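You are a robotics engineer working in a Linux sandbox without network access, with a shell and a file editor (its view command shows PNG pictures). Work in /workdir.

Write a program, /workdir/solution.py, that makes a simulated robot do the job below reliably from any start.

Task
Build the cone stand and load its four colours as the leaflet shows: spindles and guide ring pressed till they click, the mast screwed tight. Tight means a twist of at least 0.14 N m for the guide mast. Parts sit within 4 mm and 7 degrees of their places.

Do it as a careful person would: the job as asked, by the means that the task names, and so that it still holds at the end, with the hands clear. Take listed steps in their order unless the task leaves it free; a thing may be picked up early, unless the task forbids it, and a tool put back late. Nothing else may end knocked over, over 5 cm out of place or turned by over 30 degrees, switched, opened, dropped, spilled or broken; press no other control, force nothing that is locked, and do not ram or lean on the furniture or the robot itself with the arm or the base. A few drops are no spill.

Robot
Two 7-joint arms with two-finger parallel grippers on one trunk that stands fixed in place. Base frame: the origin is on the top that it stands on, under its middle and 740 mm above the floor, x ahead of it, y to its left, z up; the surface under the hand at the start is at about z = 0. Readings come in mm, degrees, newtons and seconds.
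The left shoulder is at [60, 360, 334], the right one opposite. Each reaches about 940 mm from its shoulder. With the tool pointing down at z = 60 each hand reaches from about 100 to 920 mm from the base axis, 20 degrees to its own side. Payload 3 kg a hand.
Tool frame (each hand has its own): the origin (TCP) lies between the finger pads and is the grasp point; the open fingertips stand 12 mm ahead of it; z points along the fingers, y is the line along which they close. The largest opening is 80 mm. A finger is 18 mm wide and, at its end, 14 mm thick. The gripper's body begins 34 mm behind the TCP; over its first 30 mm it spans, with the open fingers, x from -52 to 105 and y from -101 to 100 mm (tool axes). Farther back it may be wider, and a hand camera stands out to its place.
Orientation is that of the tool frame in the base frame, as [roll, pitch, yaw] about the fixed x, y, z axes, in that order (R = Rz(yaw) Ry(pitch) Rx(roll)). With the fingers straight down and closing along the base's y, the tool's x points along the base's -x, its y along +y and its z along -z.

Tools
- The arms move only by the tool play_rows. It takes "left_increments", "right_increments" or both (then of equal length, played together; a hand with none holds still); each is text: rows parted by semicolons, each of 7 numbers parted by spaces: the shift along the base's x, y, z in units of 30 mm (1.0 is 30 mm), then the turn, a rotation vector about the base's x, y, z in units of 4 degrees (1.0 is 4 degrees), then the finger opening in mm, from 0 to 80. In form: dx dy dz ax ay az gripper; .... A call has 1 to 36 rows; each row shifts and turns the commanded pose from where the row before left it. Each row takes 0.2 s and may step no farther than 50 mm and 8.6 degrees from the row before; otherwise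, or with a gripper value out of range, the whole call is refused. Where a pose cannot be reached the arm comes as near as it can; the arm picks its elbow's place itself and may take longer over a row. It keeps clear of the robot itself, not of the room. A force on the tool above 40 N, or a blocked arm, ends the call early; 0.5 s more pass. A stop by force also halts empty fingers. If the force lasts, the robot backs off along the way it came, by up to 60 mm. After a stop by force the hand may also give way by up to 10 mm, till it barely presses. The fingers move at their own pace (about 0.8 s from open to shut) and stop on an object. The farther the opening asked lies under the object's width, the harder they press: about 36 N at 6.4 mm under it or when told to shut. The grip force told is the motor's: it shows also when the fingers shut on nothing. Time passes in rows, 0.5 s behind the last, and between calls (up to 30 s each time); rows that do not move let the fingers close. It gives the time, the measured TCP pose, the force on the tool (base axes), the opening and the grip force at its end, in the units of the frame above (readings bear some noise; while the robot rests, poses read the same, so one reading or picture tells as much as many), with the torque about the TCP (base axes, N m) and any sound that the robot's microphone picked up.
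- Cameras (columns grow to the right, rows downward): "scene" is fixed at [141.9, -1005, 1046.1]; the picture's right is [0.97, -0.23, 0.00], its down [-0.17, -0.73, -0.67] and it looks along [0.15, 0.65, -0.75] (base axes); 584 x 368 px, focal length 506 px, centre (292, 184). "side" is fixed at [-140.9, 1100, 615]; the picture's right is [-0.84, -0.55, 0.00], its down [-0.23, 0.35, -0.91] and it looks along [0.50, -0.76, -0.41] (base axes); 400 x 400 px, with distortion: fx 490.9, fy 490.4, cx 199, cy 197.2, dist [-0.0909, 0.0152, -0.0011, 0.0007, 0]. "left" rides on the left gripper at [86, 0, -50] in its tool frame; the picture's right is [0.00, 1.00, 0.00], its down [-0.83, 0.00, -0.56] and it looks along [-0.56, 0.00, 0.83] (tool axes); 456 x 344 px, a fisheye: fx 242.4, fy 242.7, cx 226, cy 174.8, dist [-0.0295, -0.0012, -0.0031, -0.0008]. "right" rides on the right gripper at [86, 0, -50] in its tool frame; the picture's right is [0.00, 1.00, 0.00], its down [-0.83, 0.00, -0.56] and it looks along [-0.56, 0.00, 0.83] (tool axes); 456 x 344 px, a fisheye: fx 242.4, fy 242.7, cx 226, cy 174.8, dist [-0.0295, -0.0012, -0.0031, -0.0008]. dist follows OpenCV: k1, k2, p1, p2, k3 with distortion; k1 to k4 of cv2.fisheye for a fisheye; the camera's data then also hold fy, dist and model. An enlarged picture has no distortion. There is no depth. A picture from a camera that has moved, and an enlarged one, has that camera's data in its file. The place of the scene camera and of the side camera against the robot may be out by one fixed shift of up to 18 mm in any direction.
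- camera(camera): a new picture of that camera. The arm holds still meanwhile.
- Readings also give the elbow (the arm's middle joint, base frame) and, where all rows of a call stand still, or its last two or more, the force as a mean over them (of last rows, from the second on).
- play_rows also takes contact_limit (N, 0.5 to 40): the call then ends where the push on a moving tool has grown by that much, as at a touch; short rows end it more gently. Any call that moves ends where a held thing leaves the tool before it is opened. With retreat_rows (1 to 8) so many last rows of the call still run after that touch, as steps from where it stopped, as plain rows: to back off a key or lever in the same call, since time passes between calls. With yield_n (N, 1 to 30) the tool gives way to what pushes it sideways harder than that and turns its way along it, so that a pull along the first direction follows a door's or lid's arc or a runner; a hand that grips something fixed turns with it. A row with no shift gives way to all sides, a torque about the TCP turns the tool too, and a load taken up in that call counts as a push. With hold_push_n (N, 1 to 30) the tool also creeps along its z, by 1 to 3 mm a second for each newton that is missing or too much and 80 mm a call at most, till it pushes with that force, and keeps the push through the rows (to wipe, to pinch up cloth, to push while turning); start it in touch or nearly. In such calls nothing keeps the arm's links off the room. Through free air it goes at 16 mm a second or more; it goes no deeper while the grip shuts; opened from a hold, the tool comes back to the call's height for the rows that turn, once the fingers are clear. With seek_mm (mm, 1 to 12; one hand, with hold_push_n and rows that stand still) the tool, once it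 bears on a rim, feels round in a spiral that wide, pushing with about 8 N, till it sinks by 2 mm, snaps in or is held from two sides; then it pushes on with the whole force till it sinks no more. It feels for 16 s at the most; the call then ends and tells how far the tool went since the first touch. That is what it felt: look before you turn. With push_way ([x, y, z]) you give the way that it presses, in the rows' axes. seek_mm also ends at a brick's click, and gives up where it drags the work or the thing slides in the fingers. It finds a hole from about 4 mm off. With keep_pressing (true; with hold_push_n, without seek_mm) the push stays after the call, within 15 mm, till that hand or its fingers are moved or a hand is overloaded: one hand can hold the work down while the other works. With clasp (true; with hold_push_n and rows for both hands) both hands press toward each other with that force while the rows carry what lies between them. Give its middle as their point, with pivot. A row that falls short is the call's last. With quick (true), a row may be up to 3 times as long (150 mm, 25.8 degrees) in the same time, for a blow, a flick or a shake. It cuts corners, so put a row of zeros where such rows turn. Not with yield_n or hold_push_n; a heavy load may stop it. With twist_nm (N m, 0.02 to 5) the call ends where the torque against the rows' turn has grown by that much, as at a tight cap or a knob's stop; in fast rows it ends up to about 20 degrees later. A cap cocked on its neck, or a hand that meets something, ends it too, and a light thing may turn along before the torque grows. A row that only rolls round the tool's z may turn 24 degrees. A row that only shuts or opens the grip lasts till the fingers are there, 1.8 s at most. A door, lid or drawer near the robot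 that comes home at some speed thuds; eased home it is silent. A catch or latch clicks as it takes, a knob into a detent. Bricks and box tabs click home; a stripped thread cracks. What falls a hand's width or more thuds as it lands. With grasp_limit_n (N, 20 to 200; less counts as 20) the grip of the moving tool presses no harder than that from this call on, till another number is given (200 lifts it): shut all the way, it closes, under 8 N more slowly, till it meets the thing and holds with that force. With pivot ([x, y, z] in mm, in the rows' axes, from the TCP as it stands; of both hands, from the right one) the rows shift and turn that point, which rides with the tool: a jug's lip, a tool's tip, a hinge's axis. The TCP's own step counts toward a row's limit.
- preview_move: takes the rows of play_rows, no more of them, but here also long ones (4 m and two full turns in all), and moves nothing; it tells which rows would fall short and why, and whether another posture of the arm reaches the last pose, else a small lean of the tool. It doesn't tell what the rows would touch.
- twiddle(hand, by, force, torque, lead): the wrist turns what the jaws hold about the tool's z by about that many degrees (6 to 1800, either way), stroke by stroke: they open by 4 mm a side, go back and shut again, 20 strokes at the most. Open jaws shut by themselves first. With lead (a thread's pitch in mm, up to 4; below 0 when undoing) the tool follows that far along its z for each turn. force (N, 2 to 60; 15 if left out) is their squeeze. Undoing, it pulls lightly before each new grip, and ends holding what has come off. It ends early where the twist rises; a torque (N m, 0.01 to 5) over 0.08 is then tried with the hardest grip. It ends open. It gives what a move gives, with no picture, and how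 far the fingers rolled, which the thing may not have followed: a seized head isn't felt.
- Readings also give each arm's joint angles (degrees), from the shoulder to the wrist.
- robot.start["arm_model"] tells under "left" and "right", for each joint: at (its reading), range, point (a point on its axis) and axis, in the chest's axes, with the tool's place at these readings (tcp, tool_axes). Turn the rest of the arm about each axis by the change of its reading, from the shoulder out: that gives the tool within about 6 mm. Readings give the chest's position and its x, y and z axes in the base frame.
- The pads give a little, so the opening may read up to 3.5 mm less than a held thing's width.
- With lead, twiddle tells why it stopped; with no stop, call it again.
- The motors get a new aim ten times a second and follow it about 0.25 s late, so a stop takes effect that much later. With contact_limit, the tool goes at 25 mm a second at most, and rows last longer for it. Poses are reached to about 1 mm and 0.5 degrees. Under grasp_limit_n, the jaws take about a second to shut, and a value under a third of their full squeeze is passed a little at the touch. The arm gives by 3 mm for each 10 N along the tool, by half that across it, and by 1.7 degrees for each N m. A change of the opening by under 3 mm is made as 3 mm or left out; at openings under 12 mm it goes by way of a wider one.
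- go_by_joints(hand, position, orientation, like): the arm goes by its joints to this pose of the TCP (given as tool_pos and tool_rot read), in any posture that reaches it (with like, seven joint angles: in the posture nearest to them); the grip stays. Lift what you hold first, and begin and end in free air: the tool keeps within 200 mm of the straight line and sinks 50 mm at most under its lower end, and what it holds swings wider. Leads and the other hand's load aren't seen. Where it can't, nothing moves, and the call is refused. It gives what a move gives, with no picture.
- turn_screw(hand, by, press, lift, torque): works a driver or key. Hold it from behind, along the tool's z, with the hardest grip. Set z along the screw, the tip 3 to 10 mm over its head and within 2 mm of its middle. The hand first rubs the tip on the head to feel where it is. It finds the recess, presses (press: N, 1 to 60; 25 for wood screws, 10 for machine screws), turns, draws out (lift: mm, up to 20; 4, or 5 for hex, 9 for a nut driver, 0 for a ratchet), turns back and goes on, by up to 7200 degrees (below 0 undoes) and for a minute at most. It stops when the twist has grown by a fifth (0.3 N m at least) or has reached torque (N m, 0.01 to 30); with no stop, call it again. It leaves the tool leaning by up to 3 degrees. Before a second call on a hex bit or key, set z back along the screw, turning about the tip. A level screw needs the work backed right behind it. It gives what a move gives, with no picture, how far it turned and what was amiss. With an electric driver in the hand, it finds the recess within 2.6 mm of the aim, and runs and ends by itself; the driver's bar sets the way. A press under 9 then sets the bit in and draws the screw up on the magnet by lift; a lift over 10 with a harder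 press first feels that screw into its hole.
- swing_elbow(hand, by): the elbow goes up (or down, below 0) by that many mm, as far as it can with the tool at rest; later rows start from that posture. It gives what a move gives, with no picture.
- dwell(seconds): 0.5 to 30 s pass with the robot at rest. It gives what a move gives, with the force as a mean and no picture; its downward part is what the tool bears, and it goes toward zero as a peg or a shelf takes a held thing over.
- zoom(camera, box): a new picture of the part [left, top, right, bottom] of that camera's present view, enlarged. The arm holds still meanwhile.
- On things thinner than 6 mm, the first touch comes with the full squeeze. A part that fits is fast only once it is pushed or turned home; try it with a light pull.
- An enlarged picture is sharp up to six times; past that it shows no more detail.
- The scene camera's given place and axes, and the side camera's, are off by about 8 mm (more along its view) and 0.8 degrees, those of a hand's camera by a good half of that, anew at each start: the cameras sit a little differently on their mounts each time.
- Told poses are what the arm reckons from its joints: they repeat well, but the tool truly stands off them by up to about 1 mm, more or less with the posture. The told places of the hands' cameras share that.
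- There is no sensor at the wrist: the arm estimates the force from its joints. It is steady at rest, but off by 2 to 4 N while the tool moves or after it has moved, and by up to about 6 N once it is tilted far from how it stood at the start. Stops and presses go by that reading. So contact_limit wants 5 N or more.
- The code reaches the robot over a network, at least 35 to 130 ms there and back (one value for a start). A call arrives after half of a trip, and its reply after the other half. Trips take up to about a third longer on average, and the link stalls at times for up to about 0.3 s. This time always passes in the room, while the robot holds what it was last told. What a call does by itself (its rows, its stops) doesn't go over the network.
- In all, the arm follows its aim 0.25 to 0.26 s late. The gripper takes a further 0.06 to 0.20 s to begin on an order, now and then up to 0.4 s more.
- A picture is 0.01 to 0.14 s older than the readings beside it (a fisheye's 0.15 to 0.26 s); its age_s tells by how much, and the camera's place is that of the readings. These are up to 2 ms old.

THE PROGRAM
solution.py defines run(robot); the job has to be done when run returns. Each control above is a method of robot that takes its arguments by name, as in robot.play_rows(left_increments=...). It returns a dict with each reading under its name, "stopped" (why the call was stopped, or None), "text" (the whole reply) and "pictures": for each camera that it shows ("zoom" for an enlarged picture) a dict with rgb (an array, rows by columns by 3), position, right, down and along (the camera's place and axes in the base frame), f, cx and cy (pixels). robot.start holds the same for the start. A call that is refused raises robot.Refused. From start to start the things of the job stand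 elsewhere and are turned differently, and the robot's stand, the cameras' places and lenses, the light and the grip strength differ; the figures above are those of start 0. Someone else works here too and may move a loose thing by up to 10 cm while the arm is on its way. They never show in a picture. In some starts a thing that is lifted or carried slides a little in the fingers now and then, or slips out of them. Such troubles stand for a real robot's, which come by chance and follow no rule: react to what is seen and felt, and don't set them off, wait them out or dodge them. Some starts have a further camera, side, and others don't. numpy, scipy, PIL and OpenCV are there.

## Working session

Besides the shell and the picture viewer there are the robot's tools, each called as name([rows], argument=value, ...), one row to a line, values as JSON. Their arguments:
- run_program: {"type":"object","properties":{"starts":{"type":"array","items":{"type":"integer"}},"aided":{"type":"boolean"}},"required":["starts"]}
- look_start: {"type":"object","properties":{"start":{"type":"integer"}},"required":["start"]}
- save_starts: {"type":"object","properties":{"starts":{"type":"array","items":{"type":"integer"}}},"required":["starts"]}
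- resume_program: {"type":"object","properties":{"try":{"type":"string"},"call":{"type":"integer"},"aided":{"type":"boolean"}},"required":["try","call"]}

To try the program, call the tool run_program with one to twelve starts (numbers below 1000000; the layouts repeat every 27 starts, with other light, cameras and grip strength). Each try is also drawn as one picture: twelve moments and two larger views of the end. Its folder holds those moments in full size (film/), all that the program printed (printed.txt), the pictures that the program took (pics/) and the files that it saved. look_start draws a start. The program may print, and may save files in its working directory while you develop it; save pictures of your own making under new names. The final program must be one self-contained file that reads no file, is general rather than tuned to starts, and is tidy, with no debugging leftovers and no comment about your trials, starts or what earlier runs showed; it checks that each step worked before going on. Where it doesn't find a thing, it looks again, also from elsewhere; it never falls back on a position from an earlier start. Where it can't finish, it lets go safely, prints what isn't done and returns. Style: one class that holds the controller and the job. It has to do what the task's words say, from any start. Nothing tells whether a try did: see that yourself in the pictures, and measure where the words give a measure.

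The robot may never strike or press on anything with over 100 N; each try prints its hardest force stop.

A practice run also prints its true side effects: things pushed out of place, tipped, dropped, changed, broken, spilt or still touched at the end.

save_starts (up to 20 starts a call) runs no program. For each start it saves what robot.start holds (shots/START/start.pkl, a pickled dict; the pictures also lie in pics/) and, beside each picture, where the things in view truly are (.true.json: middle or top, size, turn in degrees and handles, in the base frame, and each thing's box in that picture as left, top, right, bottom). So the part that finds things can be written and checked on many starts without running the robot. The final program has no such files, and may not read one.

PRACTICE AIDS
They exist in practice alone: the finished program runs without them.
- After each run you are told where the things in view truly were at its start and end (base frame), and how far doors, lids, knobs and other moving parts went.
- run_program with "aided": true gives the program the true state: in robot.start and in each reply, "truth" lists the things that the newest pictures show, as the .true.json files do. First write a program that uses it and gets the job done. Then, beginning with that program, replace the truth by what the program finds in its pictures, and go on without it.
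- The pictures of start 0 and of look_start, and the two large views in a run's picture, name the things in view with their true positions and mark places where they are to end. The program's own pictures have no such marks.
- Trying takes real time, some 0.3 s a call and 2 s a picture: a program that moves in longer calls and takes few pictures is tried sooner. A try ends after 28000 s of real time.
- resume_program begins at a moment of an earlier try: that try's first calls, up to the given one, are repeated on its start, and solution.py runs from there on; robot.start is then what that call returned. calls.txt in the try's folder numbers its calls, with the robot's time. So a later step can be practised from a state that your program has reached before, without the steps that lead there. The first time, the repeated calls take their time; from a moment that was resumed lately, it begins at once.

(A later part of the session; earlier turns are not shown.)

View /tmp/a.png

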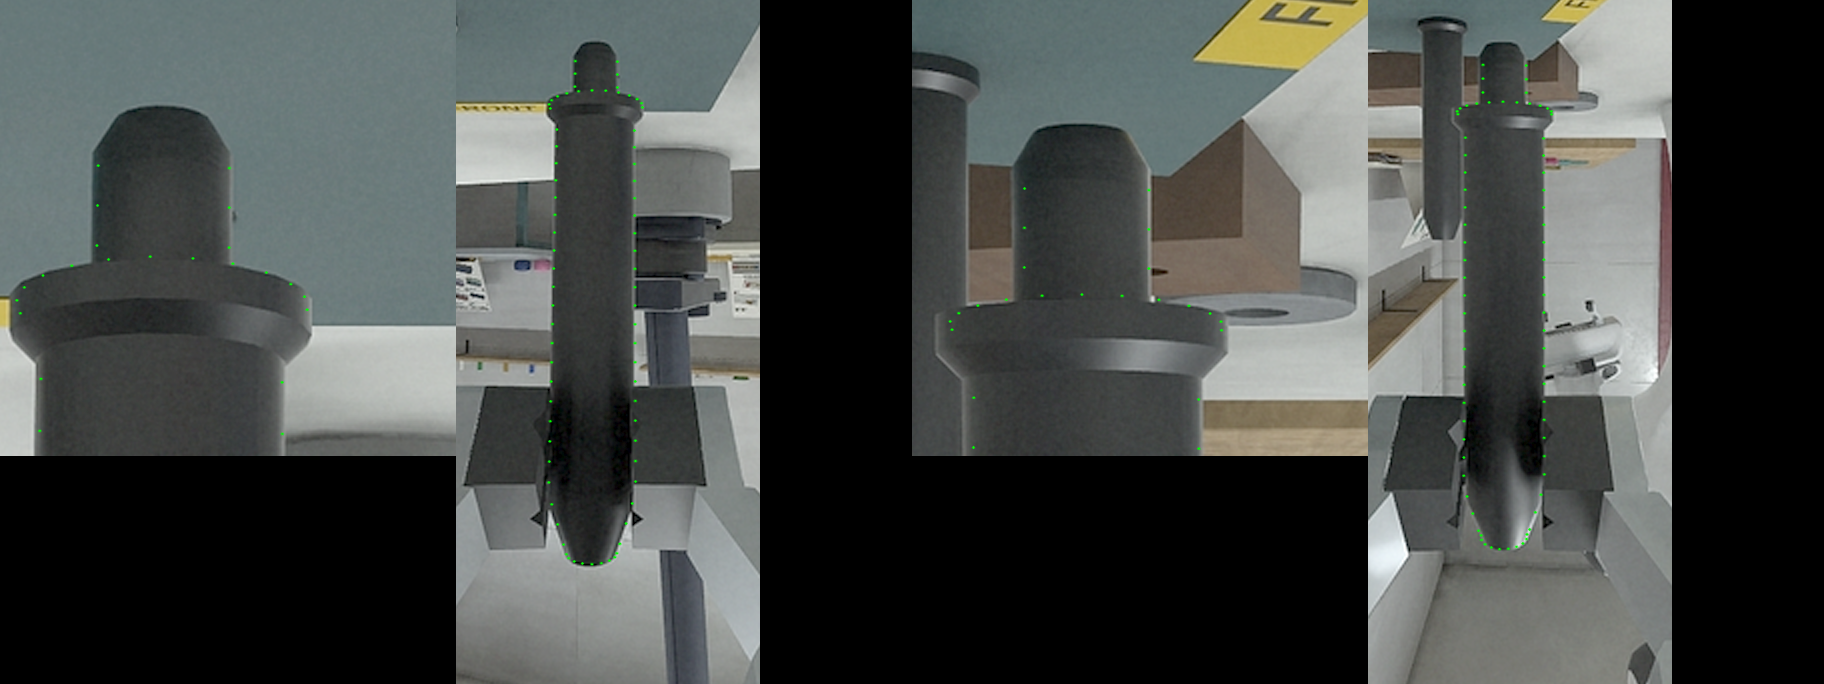

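```bash
cd /workdir; ls; ls dev; wc -l src/*.py; diff -r dev/src_033 src | head -400
```

```text
__pycache__
dev
pics
runs
shots
solution.py
src
start0
a.png
am.py
b.png
col.py
col2.py
collect_body.py
drop.py
ed.py
exp1.py
exp_body.py
exp_pad.py
force_drag.py
geo.py
good_029.py
good_033.py
hooks.py
kin.py
lg.sh
lib0.py
m0.png
m1.png
m2.png
mk.sh
mont.py
off.py
pins_only.py
reach.py
src_033
src_v1
sv.py
t1.py
t10.py
t11.py
t12.py
t13.py
t14.py
t15.py
t16.py
t17.py
t18.py
t19.py
t2.py
t20.py
t21.py
t22.py
t23.py
t24.py
t25.py
t26.py
t27.py
t28.py
t29.py
t3.py
t30.py
t31.py
t32.py
t33.py
t34.py
t35.py
t36.py
t37.py
t38.py
t39.py
t4.py
t40.py
t41.py
t42.py
t43.py
t5.py
t6.py
t7.py
t8.py
t9.py
tab.py
tr.py
   167 src/00_head.py
   267 src/10_arm.py
   231 src/20_move.py
   312 src/30_see.py
   397 src/40_find.py
   258 src/50_plan.py
   387 src/60_job.py
  2019 total
diff -r dev/src_033/00_head.py src/00_head.py
7a8
> import copy
68c69
< DAB_RINGS = ((0.0, 1), (1.5, 6), (3.0, 10), (4.6, 15))  # radius and number of the touches that feel for a hole
---
> DAB_STEP, DAB_COUNT = 1.6, 37  # the spacing and the number of the touches that feel for a hole
69a71
> PUSH_OPENING = 4.0  # the opening of fingers that push a part
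diff -r dev/src_033/50_plan.py src/50_plan.py
170a171,174
>     def scene_for(self, hand, thing):
>         """What a hand that goes for a part must keep off, once the other arm is parked."""
>         return self.surroundings(hand, [thing], self.parked_angles(self.other(hand), thing.foot))
> 
172c176
<         """The grip with which a part can best be taken up and brought to its seat, or else nearer to that."""
---
>         """The grip with which a part can best be taken up and brought to its seat or nearer to that; else None."""
174,175c178
<         scenes = {hand: self.surroundings(hand, [thing], self.parked_angles(self.other(hand), thing.foot))
<                   for hand in HANDS}
---
>         scenes = {hand: self.scene_for(hand, thing) for hand in HANDS}
189,191d191
<         if best is None:
<             self.forget(thing, self.middle(thing.kind, thing.foot, thing.axis))
<             raise self.Trouble("no hand can get at the %s" % thing.name)
192a193,248
> 
>     def push_ways(self, thing):
>         """The ways to push a fallen part: any if it is flat, else along its length or a slab's edge that guides it."""
>         if not PARTS[thing.kind]["lying"]:
>             return range(0, 360, 30)
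>         own = self.bearing(thing.axis)
>         guides = [self.wrap(self.slabs[name][2] - own, 90) for name in SLABS]
>         return [own + turn + back for turn in (0, *guides) for back in (0, 180) if abs(turn) < 25]
> 
>     def freeing_shifts(self, thing):
>         """The shifts that are open to a fallen part and end where it can be gripped."""
>         own, moved = self.placed(thing.kind, thing.foot, thing.axis), copy.copy(thing)
>         others = np.vstack([self.slab_spheres(), self.standing([thing])])
>         scenes = {hand: self.scene_for(hand, thing) for hand in HANDS}
>         for way in self.push_ways(thing):
>             reachable = 0
>             for shift in np.outer(range(10, 240, 10), self.yawed(way)[:, 0]):
>                 if self.gap(own + [*shift, 0], others) < min(0, self.gap(own, others)) - 3:
>                     break
>                 moved.foot = thing.foot + shift
>                 reachable += any(self.grips(hand, moved, lean, scenes[hand]) for lean in (42, 22, 0) for hand in HANDS)
>                 if reachable == 2:
>                     yield shift
>                     break
> 
>     def push_points(self, thing, way):
>         """Where the fingertips may take on a part: low behind it, or else bearing on its top."""
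>         own = self.placed(thing.kind, thing.foot, thing.axis)
>         rear = min(own, key=lambda sphere: sphere[:3] @ way - sphere[3])
>         behind = (rear[:3] - (rear[3] + 24) * way) * [1, 1, 0] + (self.ground(rear[None, :3]) + 3.5) * UP
>         return [behind], own[::2, :3] + (own[::2, 3:] - 4) * UP
> 
>     def push_poses(self, thing, points, stroke):
>         """The hands and poses that put the fingertips at one of these points and have room all through a stroke."""
>         steps, aside = np.linspace(0, np.r_[stroke, 0, 0], 9), np.cross(self.unit(stroke), UP)
>         turns = sorted(range(0, 360, 15), key=lambda turn: abs(self.wrap(turn, 90)))
>         for lean, hand in itertools.product((0, 12, -12, 24, -24, 36, -36, 50), HANDS):
>             spheres = self.scene_for(hand, thing)
>             near = spheres[np.linalg.norm(spheres[:, :3] - thing.foot, axis=1) < 330 + np.linalg.norm(stroke)]
>             for turn, offset, point in itertools.product(turns, (0, 4, -4, 8, -8), points):
>                 pose = np.array([0, 0, 0, self.bearing(stroke) + turn, lean], float)
>                 pose[:3] = point + offset * aside - self.axes(pose) @ [-9 * np.sign(lean), 0, 12]
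>                 if (all(self.hand_gap(one, near, PUSH_OPENING) > 1
>                         and self.ground(self.fingertips(one, PUSH_OPENING)) < point[2] for one in pose + steps)
>                         and self.cost(hand, thing, self.raised(pose, 110), pose, spheres, PUSH_OPENING)[0] < np.inf
>                         and self.sweep(hand, pose + steps, None, spheres, PUSH_OPENING)[0] > 1):
>                     yield hand, pose
> 
>     def choose_push(self, thing):
>         """The hand, its pose and its stroke that bring a fallen part all or some of the way to a grip; else None."""
>         shifts = sorted(self.freeing_shifts(thing), key=np.linalg.norm)
>         strokes = shifts + [45 * self.unit(shift) for shift in shifts if np.linalg.norm(shift) > 45]
>         for side, stroke in itertools.product((0, 1), strokes):
>             for hand, pose in self.push_poses(thing, self.push_points(thing, self.unit(stroke))[side], stroke):
>                 return hand, pose, stroke
>         return None
diff -r dev/src_033/60_job.py src/60_job.py
35a36,53
>     def push_free(self, thing):
>         """Pushes a fallen part out of a tight spot with the fingertips, if it can. It is then looked for anew."""
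>         fallen = thing.place is None and (self.tilt(thing.axis) > 60 or not PARTS[thing.kind]["lying"])
>         push, middle = self.choose_push(thing) if fallen else None, self.middle(thing.kind, thing.foot, thing.axis)
>         if push is not None:
>             hand, pose, stroke = push
>             self.park(self.other(hand), middle)
>             self.arms[hand].opening = PUSH_OPENING
>             self.travel(hand, self.raised(pose, 110))
>             self.descend(hand, pose, 6)
>             if self.pose(hand)[2] < pose[2] + 8:
>                 bear_down = np.clip(self.pose(hand)[2] - pose[2] - 1, 0, 2.5)
>                 self.nudge(hand, -bear_down * UP)
>                 self.glide(hand, self.pose(hand) + np.r_[stroke, 0, 0], contact_limit=15)
>                 middle += stroke
>             self.glide(hand, self.raised(self.pose(hand), 110), speed=15.0)
>         self.forget(thing, middle)
> 
39a58,60
>             if grip is None:
>                 self.push_free(thing)
>                 raise self.Trouble("no hand could get at the %s" % thing.name)
170a192,197
>     def dabs(self, pose):
>         """Offsets at which to feel for a hole. The more a hand leans, the less sure its camera is along its heading."""
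>         grid = DAB_STEP * np.array([(x + y % 2 / 2, 0.87 * y, 0) for x in range(-8, 9) for y in range(-4, 5)])
>         order = np.argsort(np.linalg.norm(grid / [1 + (pose[4] / 32) ** 2, 1, 1], axis=1))
>         return grid[order[:DAB_COUNT]] @ self.yawed(pose[3]).T
> 
178c205
<         for offset in np.vstack([self.circle(np.zeros(3), *ring) for ring in DAB_RINGS])[:, :3]:
---
>         for offset in self.dabs(self.pose(hand)):
```

```bash
cd /workdir; cat src/00_head.py src/10_arm.py
```

```text
"""Builds the cone stand of the leaflet: mast, spindles, felt pads, cones, guide ring.

Lengths are in mm, angles in degrees. A hand pose is [x, y, z, heading, lean]: the heading is the
bearing of the hand's camera side, and a lean above 0 swings the fingers toward that side.
A slab (table, base plate, pin block, leaflet) lies at [x, y, yaw].
"""
import contextlib
import copy
import itertools
from types import SimpleNamespace

import cv2
import numpy as np
from scipy.optimize import least_squares
from scipy.spatial.transform import Rotation

HANDS = ("right", "left")
UP, STRAIGHT_UP = np.array([0.0, 0.0, 1.0]), np.array([0.0, 0.0, 1.0, 0.0, 0.0])

# The part of the table that is searched (x and y ranges), and a point on the shelf's edge over it.
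TABLE, SHELF = ((0.0, 820.0), (-680.0, 680.0)), np.array([720.0, 0.0, 500.0])

# The base plate and the block that holds the loose pins; the plate's x points away from its front.
CORNERS = ((50.0, 50.0), (50.0, -50.0), (-50.0, 50.0), (-50.0, -50.0))
SLABS = {
    "plate": dict(half=(95.0, 95.0), top=15.0, holes=((0.0, 0.0), *CORNERS)),
    "block": dict(half=(125.0, 30.0), top=20.0, holes=tuple((x, 0.0) for x in (-100.0, -50.0, 0.0, 50.0, 100.0)))}
HOLE_RADIUS = 4.2

# The leaflet, and its panel that shows the loaded stand from above.
SHEET_WIDTH, SHEET_LENGTH, SHEET_SLANT = 420.0, 297.0, 27.5
PANEL_MIDDLE, PANEL_HALF, PANEL_SCALE = np.array([151.0, 67.0]), 45.5, 0.48

# The round parts. Heights are taken along a part's axis from its foot.
#   outline, rims, skin: (radius, height) of its shape, of the circles that show, and of circles on its colour
#   patch: radius or half sides of its coloured patch; sure: the fit that tells it; frame: the radius of a close look
#   grips: heights to hold it at, the first for when it stands; opening, squeeze: the fingers round it and on it
#   entry, home: where its foot meets its seat on the stand and where it ends
#   tilts: how it may come to rest; lying: the height of its foot and its tilt when it lies on its side
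ANY_TILT = (0, 20, 40, 55, 68, 80, 90, 98, 110)
PARTS = {
    "mast": dict(
        outline=[(3.9, 0), (3.9, 11), (9, 11), (9, 14), (5, 14), (5, 137), (12, 137), (12, 161), (4, 161), (4, 170.5),
                 (3, 172)],
        rims=[(9, 14), (12, 137), (12, 161), (4, 161), (3, 172)], skin=[(12, 143), (12, 155)],
        patch=12, sure=0.5, frame=100, grips=(148, 118, 85), opening=46, squeeze=0, entry=15, home=4,
        tilts=(0, 40, 55, 68, 76, 83, 89, 95, 102), lying=(8.8, 88.7)),
    "spindle": dict(
        outline=[(3.9, 0), (3.9, 10), (8.5, 10), (8.5, 11.5), (7, 13), (7, 75), (4, 84)],
        rims=[(8.5, 10), (4, 84)], skin=[(7, 25), (7, 45), (7, 65)],
        patch=(37, 7), sure=0.45, frame=52, grips=(56, 66, 42, 24), opening=36, squeeze=0, entry=15, home=5,
        tilts=ANY_TILT, lying=(8.7, 91.3)),
    "pad": dict(
        outline=[(28, 0), (28, 9)], rims=[(28, 0), (28, 9), (9, 9)], skin=[(14, 9), (23, 9)],
        patch=27, sure=0.6, frame=48, grips=(4.5,), opening=74, squeeze=52.5, entry=89, home=15,
        tilts=(0, 15, 30, 45), lying=None),
    "cone": dict(
        outline=[(28, 0), (28, 3), (21, 4), (21, 12), (26.3, 12), (19, 88), (12, 92), (12, 100)],
        rims=[(28, 3), (26.3, 12), (19, 88), (12, 92), (12, 100), (8, 100)], skin=[(24.5, 30), (22.5, 50), (20.5, 72)],
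        patch=24, sure=0.58, frame=72, grips=(76, 55, 32), opening=66, squeeze=0, entry=89, home=24,
        tilts=ANY_TILT, lying=(27.9, 95.9)),
    "ring": dict(
        outline=[(11, 0), (11, 24), (9.5, 26)], rims=[(11, 0), (11, 24), (9.5, 26)], skin=[(11, 20), (6, 26)],
        patch=12, sure=0.42, frame=85, grips=(17,), opening=44, squeeze=0, entry=176, home=165,
        tilts=(0, 10, 20, 32, 45, 60), lying=None)}
PIN_IN_BLOCK = {"mast": 9.0, "spindle": 10.0}  # the height of a pin's foot while it stands in the block
HOOP_RADIUS, HOOP_HEIGHT, HOOP_WIRE, EYE_CIRCLE, EYE_TOP = 68.2, 2.7, 2.0, 65.0, 6.5  # the guide ring's wire parts
PAD_RELEASE, PAD_GRIP = 60.0, 0.6  # the hand's height as it frees a pad on its spindle; the least force (N) on felt
DAB_STEP, DAB_COUNT = 1.6, 37  # the spacing and the number of the touches that feel for a hole
END_ON_LEAN = 18.0  # past this lean the camera looks along a held pin and cannot tell how low it hangs
PUSH_OPENING = 4.0  # the opening of fingers that push a part
MAST_TWIST, MAST_PITCH = 0.3, 1.25  # N m, and mm a turn

# Colours beside the white table: hue, its slack, and the ramps (0, 1, 1, 0) of saturation and brightness.
VIVID, ANY = (0.25, 0.45, 2, 3), (0.1, 0.2, 20, 30)
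TINTS = {
    "red": (357, 16, VIVID, ANY), "yellow": (46, 16, VIVID, ANY), "green": (130, 36, VIVID, ANY),
    "blue": (224, 22, VIVID, ANY), "orange": (21, 16, (0.4, 0.55, 2, 3), ANY),
    "teal": (190, 34, (0.08, 0.17, 0.5, 0.6), (0.05, 0.1, 0.62, 0.8)),
    "brown": (22, 24, (0.12, 0.25, 0.6, 0.7), (0.05, 0.1, 0.55, 0.7)),
    "felt": (0, 400, (-2, -1, 0.13, 0.2), (0.1, 0.18, 0.6, 1.05)),
    "black": (0, 400, (-2, -1, 0.17, 0.27), (-2, -1, 0.3, 0.5))}
COLOURS = ("red", "yellow", "green", "blue")
GOOD_FIT, MOVED_AT_MOST = 0.5, 130.0
FALLEN_HEIGHTS = (*range(8, 60, 8), *range(64, 200, 14))

# Where the hands look from: the survey (x, aside, z, lean), the calibration (wrist roll, lean), a search (x, y).
SURVEY_STATIONS = ((380, 240, 340, 20), (400, 330, 380, 25), (400, 170, 360, 5), (330, 400, 360, 30))
CALIBRATION_TURNS = ((0, 25), (70, 0), (-20, -18), (-100, 25), (-170, 0))
SEARCH_STATIONS = ((360, 0), (360, -260), (360, 260), (190, 0), (290, -410), (290, 410), (400, -520), (400, 520),
                   (580, -400), (580, 300))

# The hand as boxes in the tool frame (low corner, high corner), without the fingers.
HAND_BOXES = np.array([
    [[-21, -102, -100], [21, 102, -34]],
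    [[-52, -19, -84], [-20, 19, -42]],
    [[72, -18, -86], [110, 18, -44]],
    [[20, -6, -98], [85, 6, -62]],
    [[-24, -95, -160], [24, 95, -100]]], float)
PINCH = np.array([0.0, 0.0, 3.5])  # the middle of the finger pads
CARRY_FLOOR, SLAB_FLOOR = 120.0, 25.0  # how low a load may hang over the table, and from slab to slab
SLIDE_ROOM = 18.0  # how far a load may slide in the fingers without touching anything
DETOUR = 150.0  # the cost of a way that needs a second grip
MAX_ROWS, MAX_ATTEMPTS = 36, 12


class ConeStand:
    """The controller of both arms and their cameras, and the job itself."""

    class Trouble(Exception):
        """A step did not work out; it may be tried again."""

    class Stuck(Exception):
        """The job cannot go on."""

    def __init__(self, robot):
        self.robot = robot
        self.state = dict(robot.start)
        self.settled = True
        self.arms = {hand: self.describe_arm(hand) for hand in HANDS}
        self.slabs = {"table": np.zeros(3), "plate": None, "block": None, "sheet": None}
        self.things = ([self.new_thing("mast", "guide mast", "black")]
                       + [self.new_thing("spindle", "spindle", "black") for _ in CORNERS]
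                       + [self.new_thing("pad", "felt pad", "felt") for _ in CORNERS]
                       + [self.new_thing("cone", colour + " cone", colour) for colour in COLOURS]
                       + [self.new_thing("ring", "guide ring", "orange")])
        self.colour_plan, self.overviews = None, []

    @staticmethod
    def new_thing(kind, name, tint):
        """A part: where it is (foot, axis, a spoke's way), the place that it is in, and the one it is meant for."""
        return SimpleNamespace(kind=kind, name=name, tint=tint, foot=None, axis=UP, spoke=np.array([1.0, 0, 0]),
                               place=None, goal=None, lost_at=None, fast=False, done=False, tried=[])

    @staticmethod
    def new_place(slab, point, entry, home, tilt=0.0):
        """A place for a part: a point on a slab, the heights of the foot as it enters and as it rests, its tilt."""
        return SimpleNamespace(slab=slab, point=tuple(point), entry=entry, home=home, tilt=tilt)

    # ------------------------------------------------------------------ small geometry

    @staticmethod
    def wrap(angle, period=360.0):
        return (angle + period / 2) % period - period / 2

    @staticmethod
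    def unit(vector):
        return vector / np.maximum(np.linalg.norm(vector, axis=-1, keepdims=True), 1e-9)

    @staticmethod
    def bearing(vector):
        return float(np.degrees(np.arctan2(vector[1], vector[0])))

    @staticmethod
    def yawed(angle):
        c, s = np.cos(np.radians(angle)), np.sin(np.radians(angle))
        return np.array([[c, -s, 0], [s, c, 0], [0, 0, 1]])

    def axes(self, pose):
        """The tool's axes (columns) at a hand pose."""
        c, s = np.cos(np.radians(pose[4])), np.sin(np.radians(pose[4]))
        return self.yawed(pose[3]) @ np.array([[c, 0, s], [0, -1, 0], [s, 0, -c]])

    @staticmethod
    def raised(pose, by):
        return pose + by * STRAIGHT_UP

    def frame_along(self, axis):
        first = self.unit(np.cross([0, 1, 0] if abs(axis[1]) < 0.8 else [1, 0, 0], axis))
        return np.array([first, np.cross(axis, first), axis]).T

    @staticmethod
    def tilt(axis):
        return float(np.degrees(np.arccos(np.clip(axis[2], -1, 1))))

    @staticmethod
    def apart(first, second):
        """The level distance between two points."""
        return float(np.hypot(first[0] - second[0], first[1] - second[1]))

    @staticmethod
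    def among(thing, things):
        return any(thing is one for one in things)

    def on(self, slab, point, height):
        """A point given in a slab's frame."""
        return np.array([slab[0], slab[1], height]) + self.yawed(slab[2])[:, :2] @ np.asarray(point, float)

    def at(self, place, height):
        return self.on(self.slabs[place.slab], place.point, height)

    def on_sheet(self, sheet, right, up):
        """A point of the leaflet, given from the middle of its lower edge."""
        slant = np.radians(SHEET_SLANT)
        return self.on(sheet, (up * np.sin(slant), -right), up * np.cos(slant))

    # ------------------------------------------------------------------ readings and kinematics

    def call(self, name, **arguments):
        try:
            reply = getattr(self.robot, name)(**arguments)
        except self.robot.Refused as refusal:
            raise self.Trouble("%s was refused: %s" % (name, refusal)) from None
        self.state.update({key: value for key, value in reply.items() if key != "pictures"})
        self.settled = name in ("camera", "zoom", "dwell")
        return reply

    def measured(self, hand):
        """The tool's place and axes as read."""
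        turn = Rotation.from_euler("xyz", self.state[hand + "_tool_rot"], degrees=True)
        return np.array(self.state[hand + "_tool_pos"], float), turn.as_matrix()

    def pose(self, hand):
        place, turn = self.measured(hand)
        heading = self.bearing(turn[:, 1]) + 90
        lean = np.degrees(np.arctan2(turn[2, 0], -turn[2, 2]))
        return np.array([*place, heading, lean])

    def joints(self, hand):
        return np.array(self.state[hand + "_joint angles"], float)

    def describe_arm(self, hand):
        model, chest = self.state["arm_model"][hand], np.array(self.state["chest position"])
        axis = self.unit(np.array(model["axis"], float))
        cross = np.array([np.cross(np.eye(3), a) for a in axis])
        place, turn = self.measured(hand)
        picture = self.state["pictures"][hand]
        view = np.array([picture["right"], picture["down"], picture["along"]]).T
        return SimpleNamespace(
            at=np.array(model["at"]), limits=np.array(model["range"]), point=np.array(model["point"]) + chest,
            axis=axis, cross=cross, cross2=cross @ cross, tcp=np.array(model["tcp"]) + chest,
            tool=Rotation.from_matrix(np.array(model["tool_axes"]).T).as_matrix(), side=np.sign(axis[0, 2]),
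            foot=(np.array(model["point"][0]) + chest) * [1, 1, 0], aim=(place, turn), opening=80.0,
            held=None, facing=None, lens=picture, mount=(turn.T @ (picture["position"] - place), turn.T @ view),
            camera_error=np.zeros(6), white=None, exposure=1.0)

    def forward(self, hand, angles):
        """The tool's place and axes, and a point and the direction of each joint's axis."""
        arm = self.arms[hand]
        change = np.radians(angles - arm.at)[:, None, None]
        turns = np.eye(3) + np.sin(change) * arm.cross + (1 - np.cos(change)) * arm.cross2
        turn, shift, points, axes = np.eye(3), np.zeros(3), [], []
        for point, axis, step in zip(arm.point, arm.axis, turns):
            points.append(turn @ point + shift)
            axes.append(turn @ axis)
            turn = turn @ step
            shift = points[-1] - turn @ point
        return turn @ arm.tcp + shift, turn @ arm.tool, np.array(points), np.array(axes)

    def wrist_roll(self, hand, pose):
        """The last joint's angle at a pose, with the arm in an upright plane."""
        arm = self.arms[hand]
        middle = arm.limits[6].mean()
        return middle + self.wrap(arm.side * (self.bearing(pose[:3] - arm.foot) + 180 - pose[3]) - middle)

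    def joint_room(self, hand, angles):
        limits = self.arms[hand].limits
        return np.minimum(angles - limits[:, 0], limits[:, 1] - angles)

    def strain(self, hand, angles):
        """What speaks against a posture: joints near their ends, a straight elbow or a straight wrist."""
        room = self.joint_room(hand, angles)
        return (np.sum(np.maximum(15 - room, 0) + 5 * np.maximum(8 - room, 0) ** 2)
                + max(0, 55 - angles[3]) / 2 + 2 * max(0, 18 - angles[5]) + abs(angles[6]) / 40)

    def solve(self, hand, pose, seed=None):
        """Joint angles for a pose, near the seed or else with the elbow up; None if there are none."""
        arm, goal = self.arms[hand], self.axes(pose)
        freedom = np.ones(7)
        if seed is None:
            reach = self.apart(pose, arm.foot)
            seed = [arm.side * self.bearing(pose[:3] - arm.foot), reach / 14 - 15, 0, 215 - reach / 5.5, 0, 45,
                    self.wrist_roll(hand, pose)]
            freedom[2] = 0.15
        angles = np.array(seed, float)
        for _ in range(30):
            place, turn, points, axes = self.forward(hand, angles)
            error = np.r_[(pose[:3] - place) / 300, np.cross(turn.T, goal.T).sum(0) / 2]
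            if np.linalg.norm(error) < 2e-3:
                return angles if self.joint_room(hand, angles).min() > 1 and angles[3] > 36 else None
            jacobian = np.vstack([np.cross(axes, place - points).T / 300, axes.T]) * freedom
            step = freedom * (jacobian.T @ np.linalg.solve(jacobian @ jacobian.T + 5e-4 * np.eye(6), error))
            angles = angles + np.degrees(step) * min(1.0, 0.4 / np.abs(step).max())
        return None

    # ------------------------------------------------------------------ clearance

    @staticmethod
    def beads(start, end, radius, gap=None):
        """Spheres (x, y, z, radius) along a line."""
        start, end = np.asarray(start, float), np.asarray(end, float)
        count = int(np.linalg.norm(end - start) / (gap or 0.8 * radius)) + 2
        return np.c_[np.linspace(start, end, count), np.full(count, radius)]

    @staticmethod
    def gap(first, second):
        """The least gap between two sets of spheres."""
        apart = np.linalg.norm(first[:, None, :3] - second[:, :3], axis=2)
        return (apart - first[:, 3:] - second[:, 3]).min(initial=np.inf)

    @staticmethod
    def shape(kind):
        """Spheres that fill a part, in its own frame."""
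        around = np.radians(np.arange(0, 360, 15))
        circle = np.c_[np.cos(around), np.sin(around)]
        if kind == "pad":
            return np.c_[23 * circle, np.full(24, 4.5), np.full(24, 5.5)]
        if kind == "ring":
            rim = np.c_[HOOP_RADIUS * circle, np.full(24, 3.0), np.full(24, 5.0)]
            return np.vstack([rim, [[0, 0, 14, 14]]])
        heights, radii = {
            "cone": ([22, 40, 58, 76, 90], [29, 25, 24, 23, 14]),
            "spindle": (range(6, 80, 6), [7.5] * 13),
            "mast": ([*range(6, 140, 7), 145, 153, 167], [6] * 20 + [13.5, 13.5, 5])}[kind]
        return np.array([[0, 0, z, r] for z, r in zip(heights, radii)], float)

    def placed(self, kind, foot, axis):
        """The spheres of a part that stands on this foot along this axis."""
        spheres = self.shape(kind)
        return np.c_[foot + spheres[:, :3] @ self.frame_along(axis).T, spheres[:, 3]]

    def column(self, hand, shoulder, across, base=82):
        """An arm's base, column and shoulder."""
        foot = self.arms[hand].foot
        return np.vstack([self.beads(foot + 20 * UP, foot + 115 * UP, base, 40),
                          self.beads(foot + 140 * UP, shoulder, 72),
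                          self.beads(shoulder - 70 * across, shoulder + 70 * across, 72)])

    def arm_spheres(self, hand, angles):
        """An arm that stands still, with the room that the robot keeps around itself."""
        place, turn, points, axes = self.forward(hand, angles)
        foot, shoulder, elbow, wrist = self.arms[hand].foot, points[1], points[3], points[5]
        return np.vstack([
            self.column(hand, shoulder, axes[1], 98), self.beads(foot + 20 * UP, foot + [-80, 0, 20], 86),
            self.beads(foot + 210 * UP, shoulder - 65 * axes[1], 70),
            self.beads(shoulder + 65 * axes[1], (shoulder + points[2]) / 2, 70), self.beads(shoulder, points[2], 74),
            self.beads(elbow - 60 * axes[3], elbow + 60 * axes[3], 76), self.beads(elbow, wrist, 80),
            self.beads(points[6], place, 110)])

    def surroundings(self, hand, without=(), other_angles=None):
        """All that the hand must keep off, as spheres: the trunk, the shelf, the other arm and the work."""
        other = self.other(hand)
        return np.vstack([
            self.beads([0, 0, 10], [0, 0, 60], 66), self.beads([-90, 0, 108], [52, 0, 108], 46),
            self.beads([-3, 0, 115], [-200, 0, 1040], 36), self.beads(SHELF - [0, 700, 0], SHELF + [0, 700, 0], 70),
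            self.arm_spheres(other, self.joints(other) if other_angles is None else other_angles),
            self.slab_spheres(), self.standing(without)])

    def slab_spheres(self):
        groups = [np.zeros((0, 4))]
        for name, shape in SLABS.items():
            (length, width), slab = shape["half"], self.slabs[name]
            for y in np.linspace(12 - width, width - 12, int(width / 7)) if slab is not None else ():
                ends = [self.on(slab, (x, y), shape["top"] - 12) for x in (12 - length, length - 12)]
                groups.append(self.beads(*ends, 12, 14))
        return np.vstack(groups)

    def part_spheres(self, without=()):
        return np.vstack([np.zeros((0, 4))] + [self.placed(thing.kind, thing.foot, thing.axis) for thing in self.things
                                               if thing.foot is not None and not self.among(thing, without)])

    def standing(self, without=()):
        """The spheres of the leaflet and of the parts whose places are known."""
        groups, sheet = [self.part_spheres(without)], self.slabs["sheet"]
        for up in np.arange(0, SHEET_LENGTH + 5, 20) if sheet is not None else ():
            ends = [self.on_sheet(sheet, right, up) for right in (-SHEET_WIDTH / 2, SHEET_WIDTH / 2)]
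            groups.append(self.beads(*ends, 14, 20))
        return np.vstack(groups)

    def slab_tops(self, points):
        """The top of the slab under each point, or 0."""
        tops = np.zeros(len(points))
        for name, shape in SLABS.items():
            slab = self.slabs[name]
            if slab is not None:
                local = ((points - slab) @ self.yawed(slab[2]))[:, :2]
                tops[np.all(np.abs(local) < np.add(shape["half"], 2), axis=1)] = shape["top"]
        return tops

    def ground(self, points):
        """The top of the highest slab under any of these points."""
        return self.slab_tops(points).max()

    @staticmethod
    def hand_boxes(opening):
        half = opening / 2
        return np.concatenate([HAND_BOXES, [
            [[-9, half, -8], [9, half + 14, 12]], [[-9, -half - 14, -8], [9, -half, 12]],
            [[-11, half, -34], [11, half + 27, -8]], [[-11, -half - 27, -34], [11, -half, -8]]]])

    def hand_gap(self, pose, spheres, opening):
        """The least gap between the hand alone and these spheres."""
        boxes, local = self.hand_boxes(opening), (spheres[:, :3] - pose[:3]) @ self.axes(pose)
        outside = np.maximum(np.maximum(boxes[:, 0] - local[:, None], local[:, None] - boxes[:, 1]), 0)
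        return (np.linalg.norm(outside, axis=2).min(1) - spheres[:, 3]).min(initial=np.inf)

    def clearance(self, hand, angles, pose, spheres, opening, load=None):
        """The least gap between the arm, with its load (spheres in the tool frame), and these spheres."""
        _, _, points, axes = self.forward(hand, angles)
        place, turn, boxes = pose[:3], self.axes(pose), self.hand_boxes(opening)
        middles, halves = boxes.mean(1), (boxes[:, 1] - boxes[:, 0]) / 2
        lowest = place[2] + middles @ turn[2] - halves @ np.abs(turn[2])
        if lowest.min() < 0.5:
            return lowest.min() - 0.5
        gaps = [lowest[:len(HAND_BOXES)].min()]
        near = spheres[np.linalg.norm(spheres[:, :3] - place, axis=1) < 260 + spheres[:, 3]]
        column = self.column(hand, points[1], axes[1])
        gaps.append(self.hand_gap(pose, np.vstack([near, column]), opening))
        if load is not None:
            carried = np.c_[place + load[:, :3] @ turn.T, load[:, 3]]
            gaps += [self.gap(carried, near), self.gap(carried, column) + 14]
        elbow, wrist, sideways = points[3], points[5], axes[5]
        middle = (elbow + wrist) / 2
        links = [(place - 105 * turn[:, 2], place - 140 * turn[:, 2], 34),
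                 (place - 145 * turn[:, 2], place - 215 * turn[:, 2], 47), (points[6], wrist, 52),
                 (wrist, wrist + 55 * sideways, 56), (wrist + 70 * sideways, middle + 70 * sideways, 46),
                 (middle, elbow, 64), (elbow - 55 * axes[3], elbow + 55 * axes[3], 62), (points[2], points[1], 62)]
        for start, end, radius in links:
            along = end - start
            share = np.clip((spheres[:, :3] - start) @ along / (along @ along), 0, 1)
            apart = np.linalg.norm(spheres[:, :3] - start - share[:, None] * along, axis=1)
            gaps += [(apart - spheres[:, 3]).min() - radius, min(start[2], end[2]) - radius]
        return min(gaps)

    def sweep(self, hand, poses, angles, spheres, opening, load=None):
        """The least clearance along these poses and the joint angles at their end (None: out of reach)."""
        least = np.inf
        for pose in poses:
            angles = self.solve(hand, pose, angles)
            if angles is None:
                return -np.inf, None
            least = min(least, self.clearance(hand, angles, pose, spheres, opening, load))
        return least, angles
```

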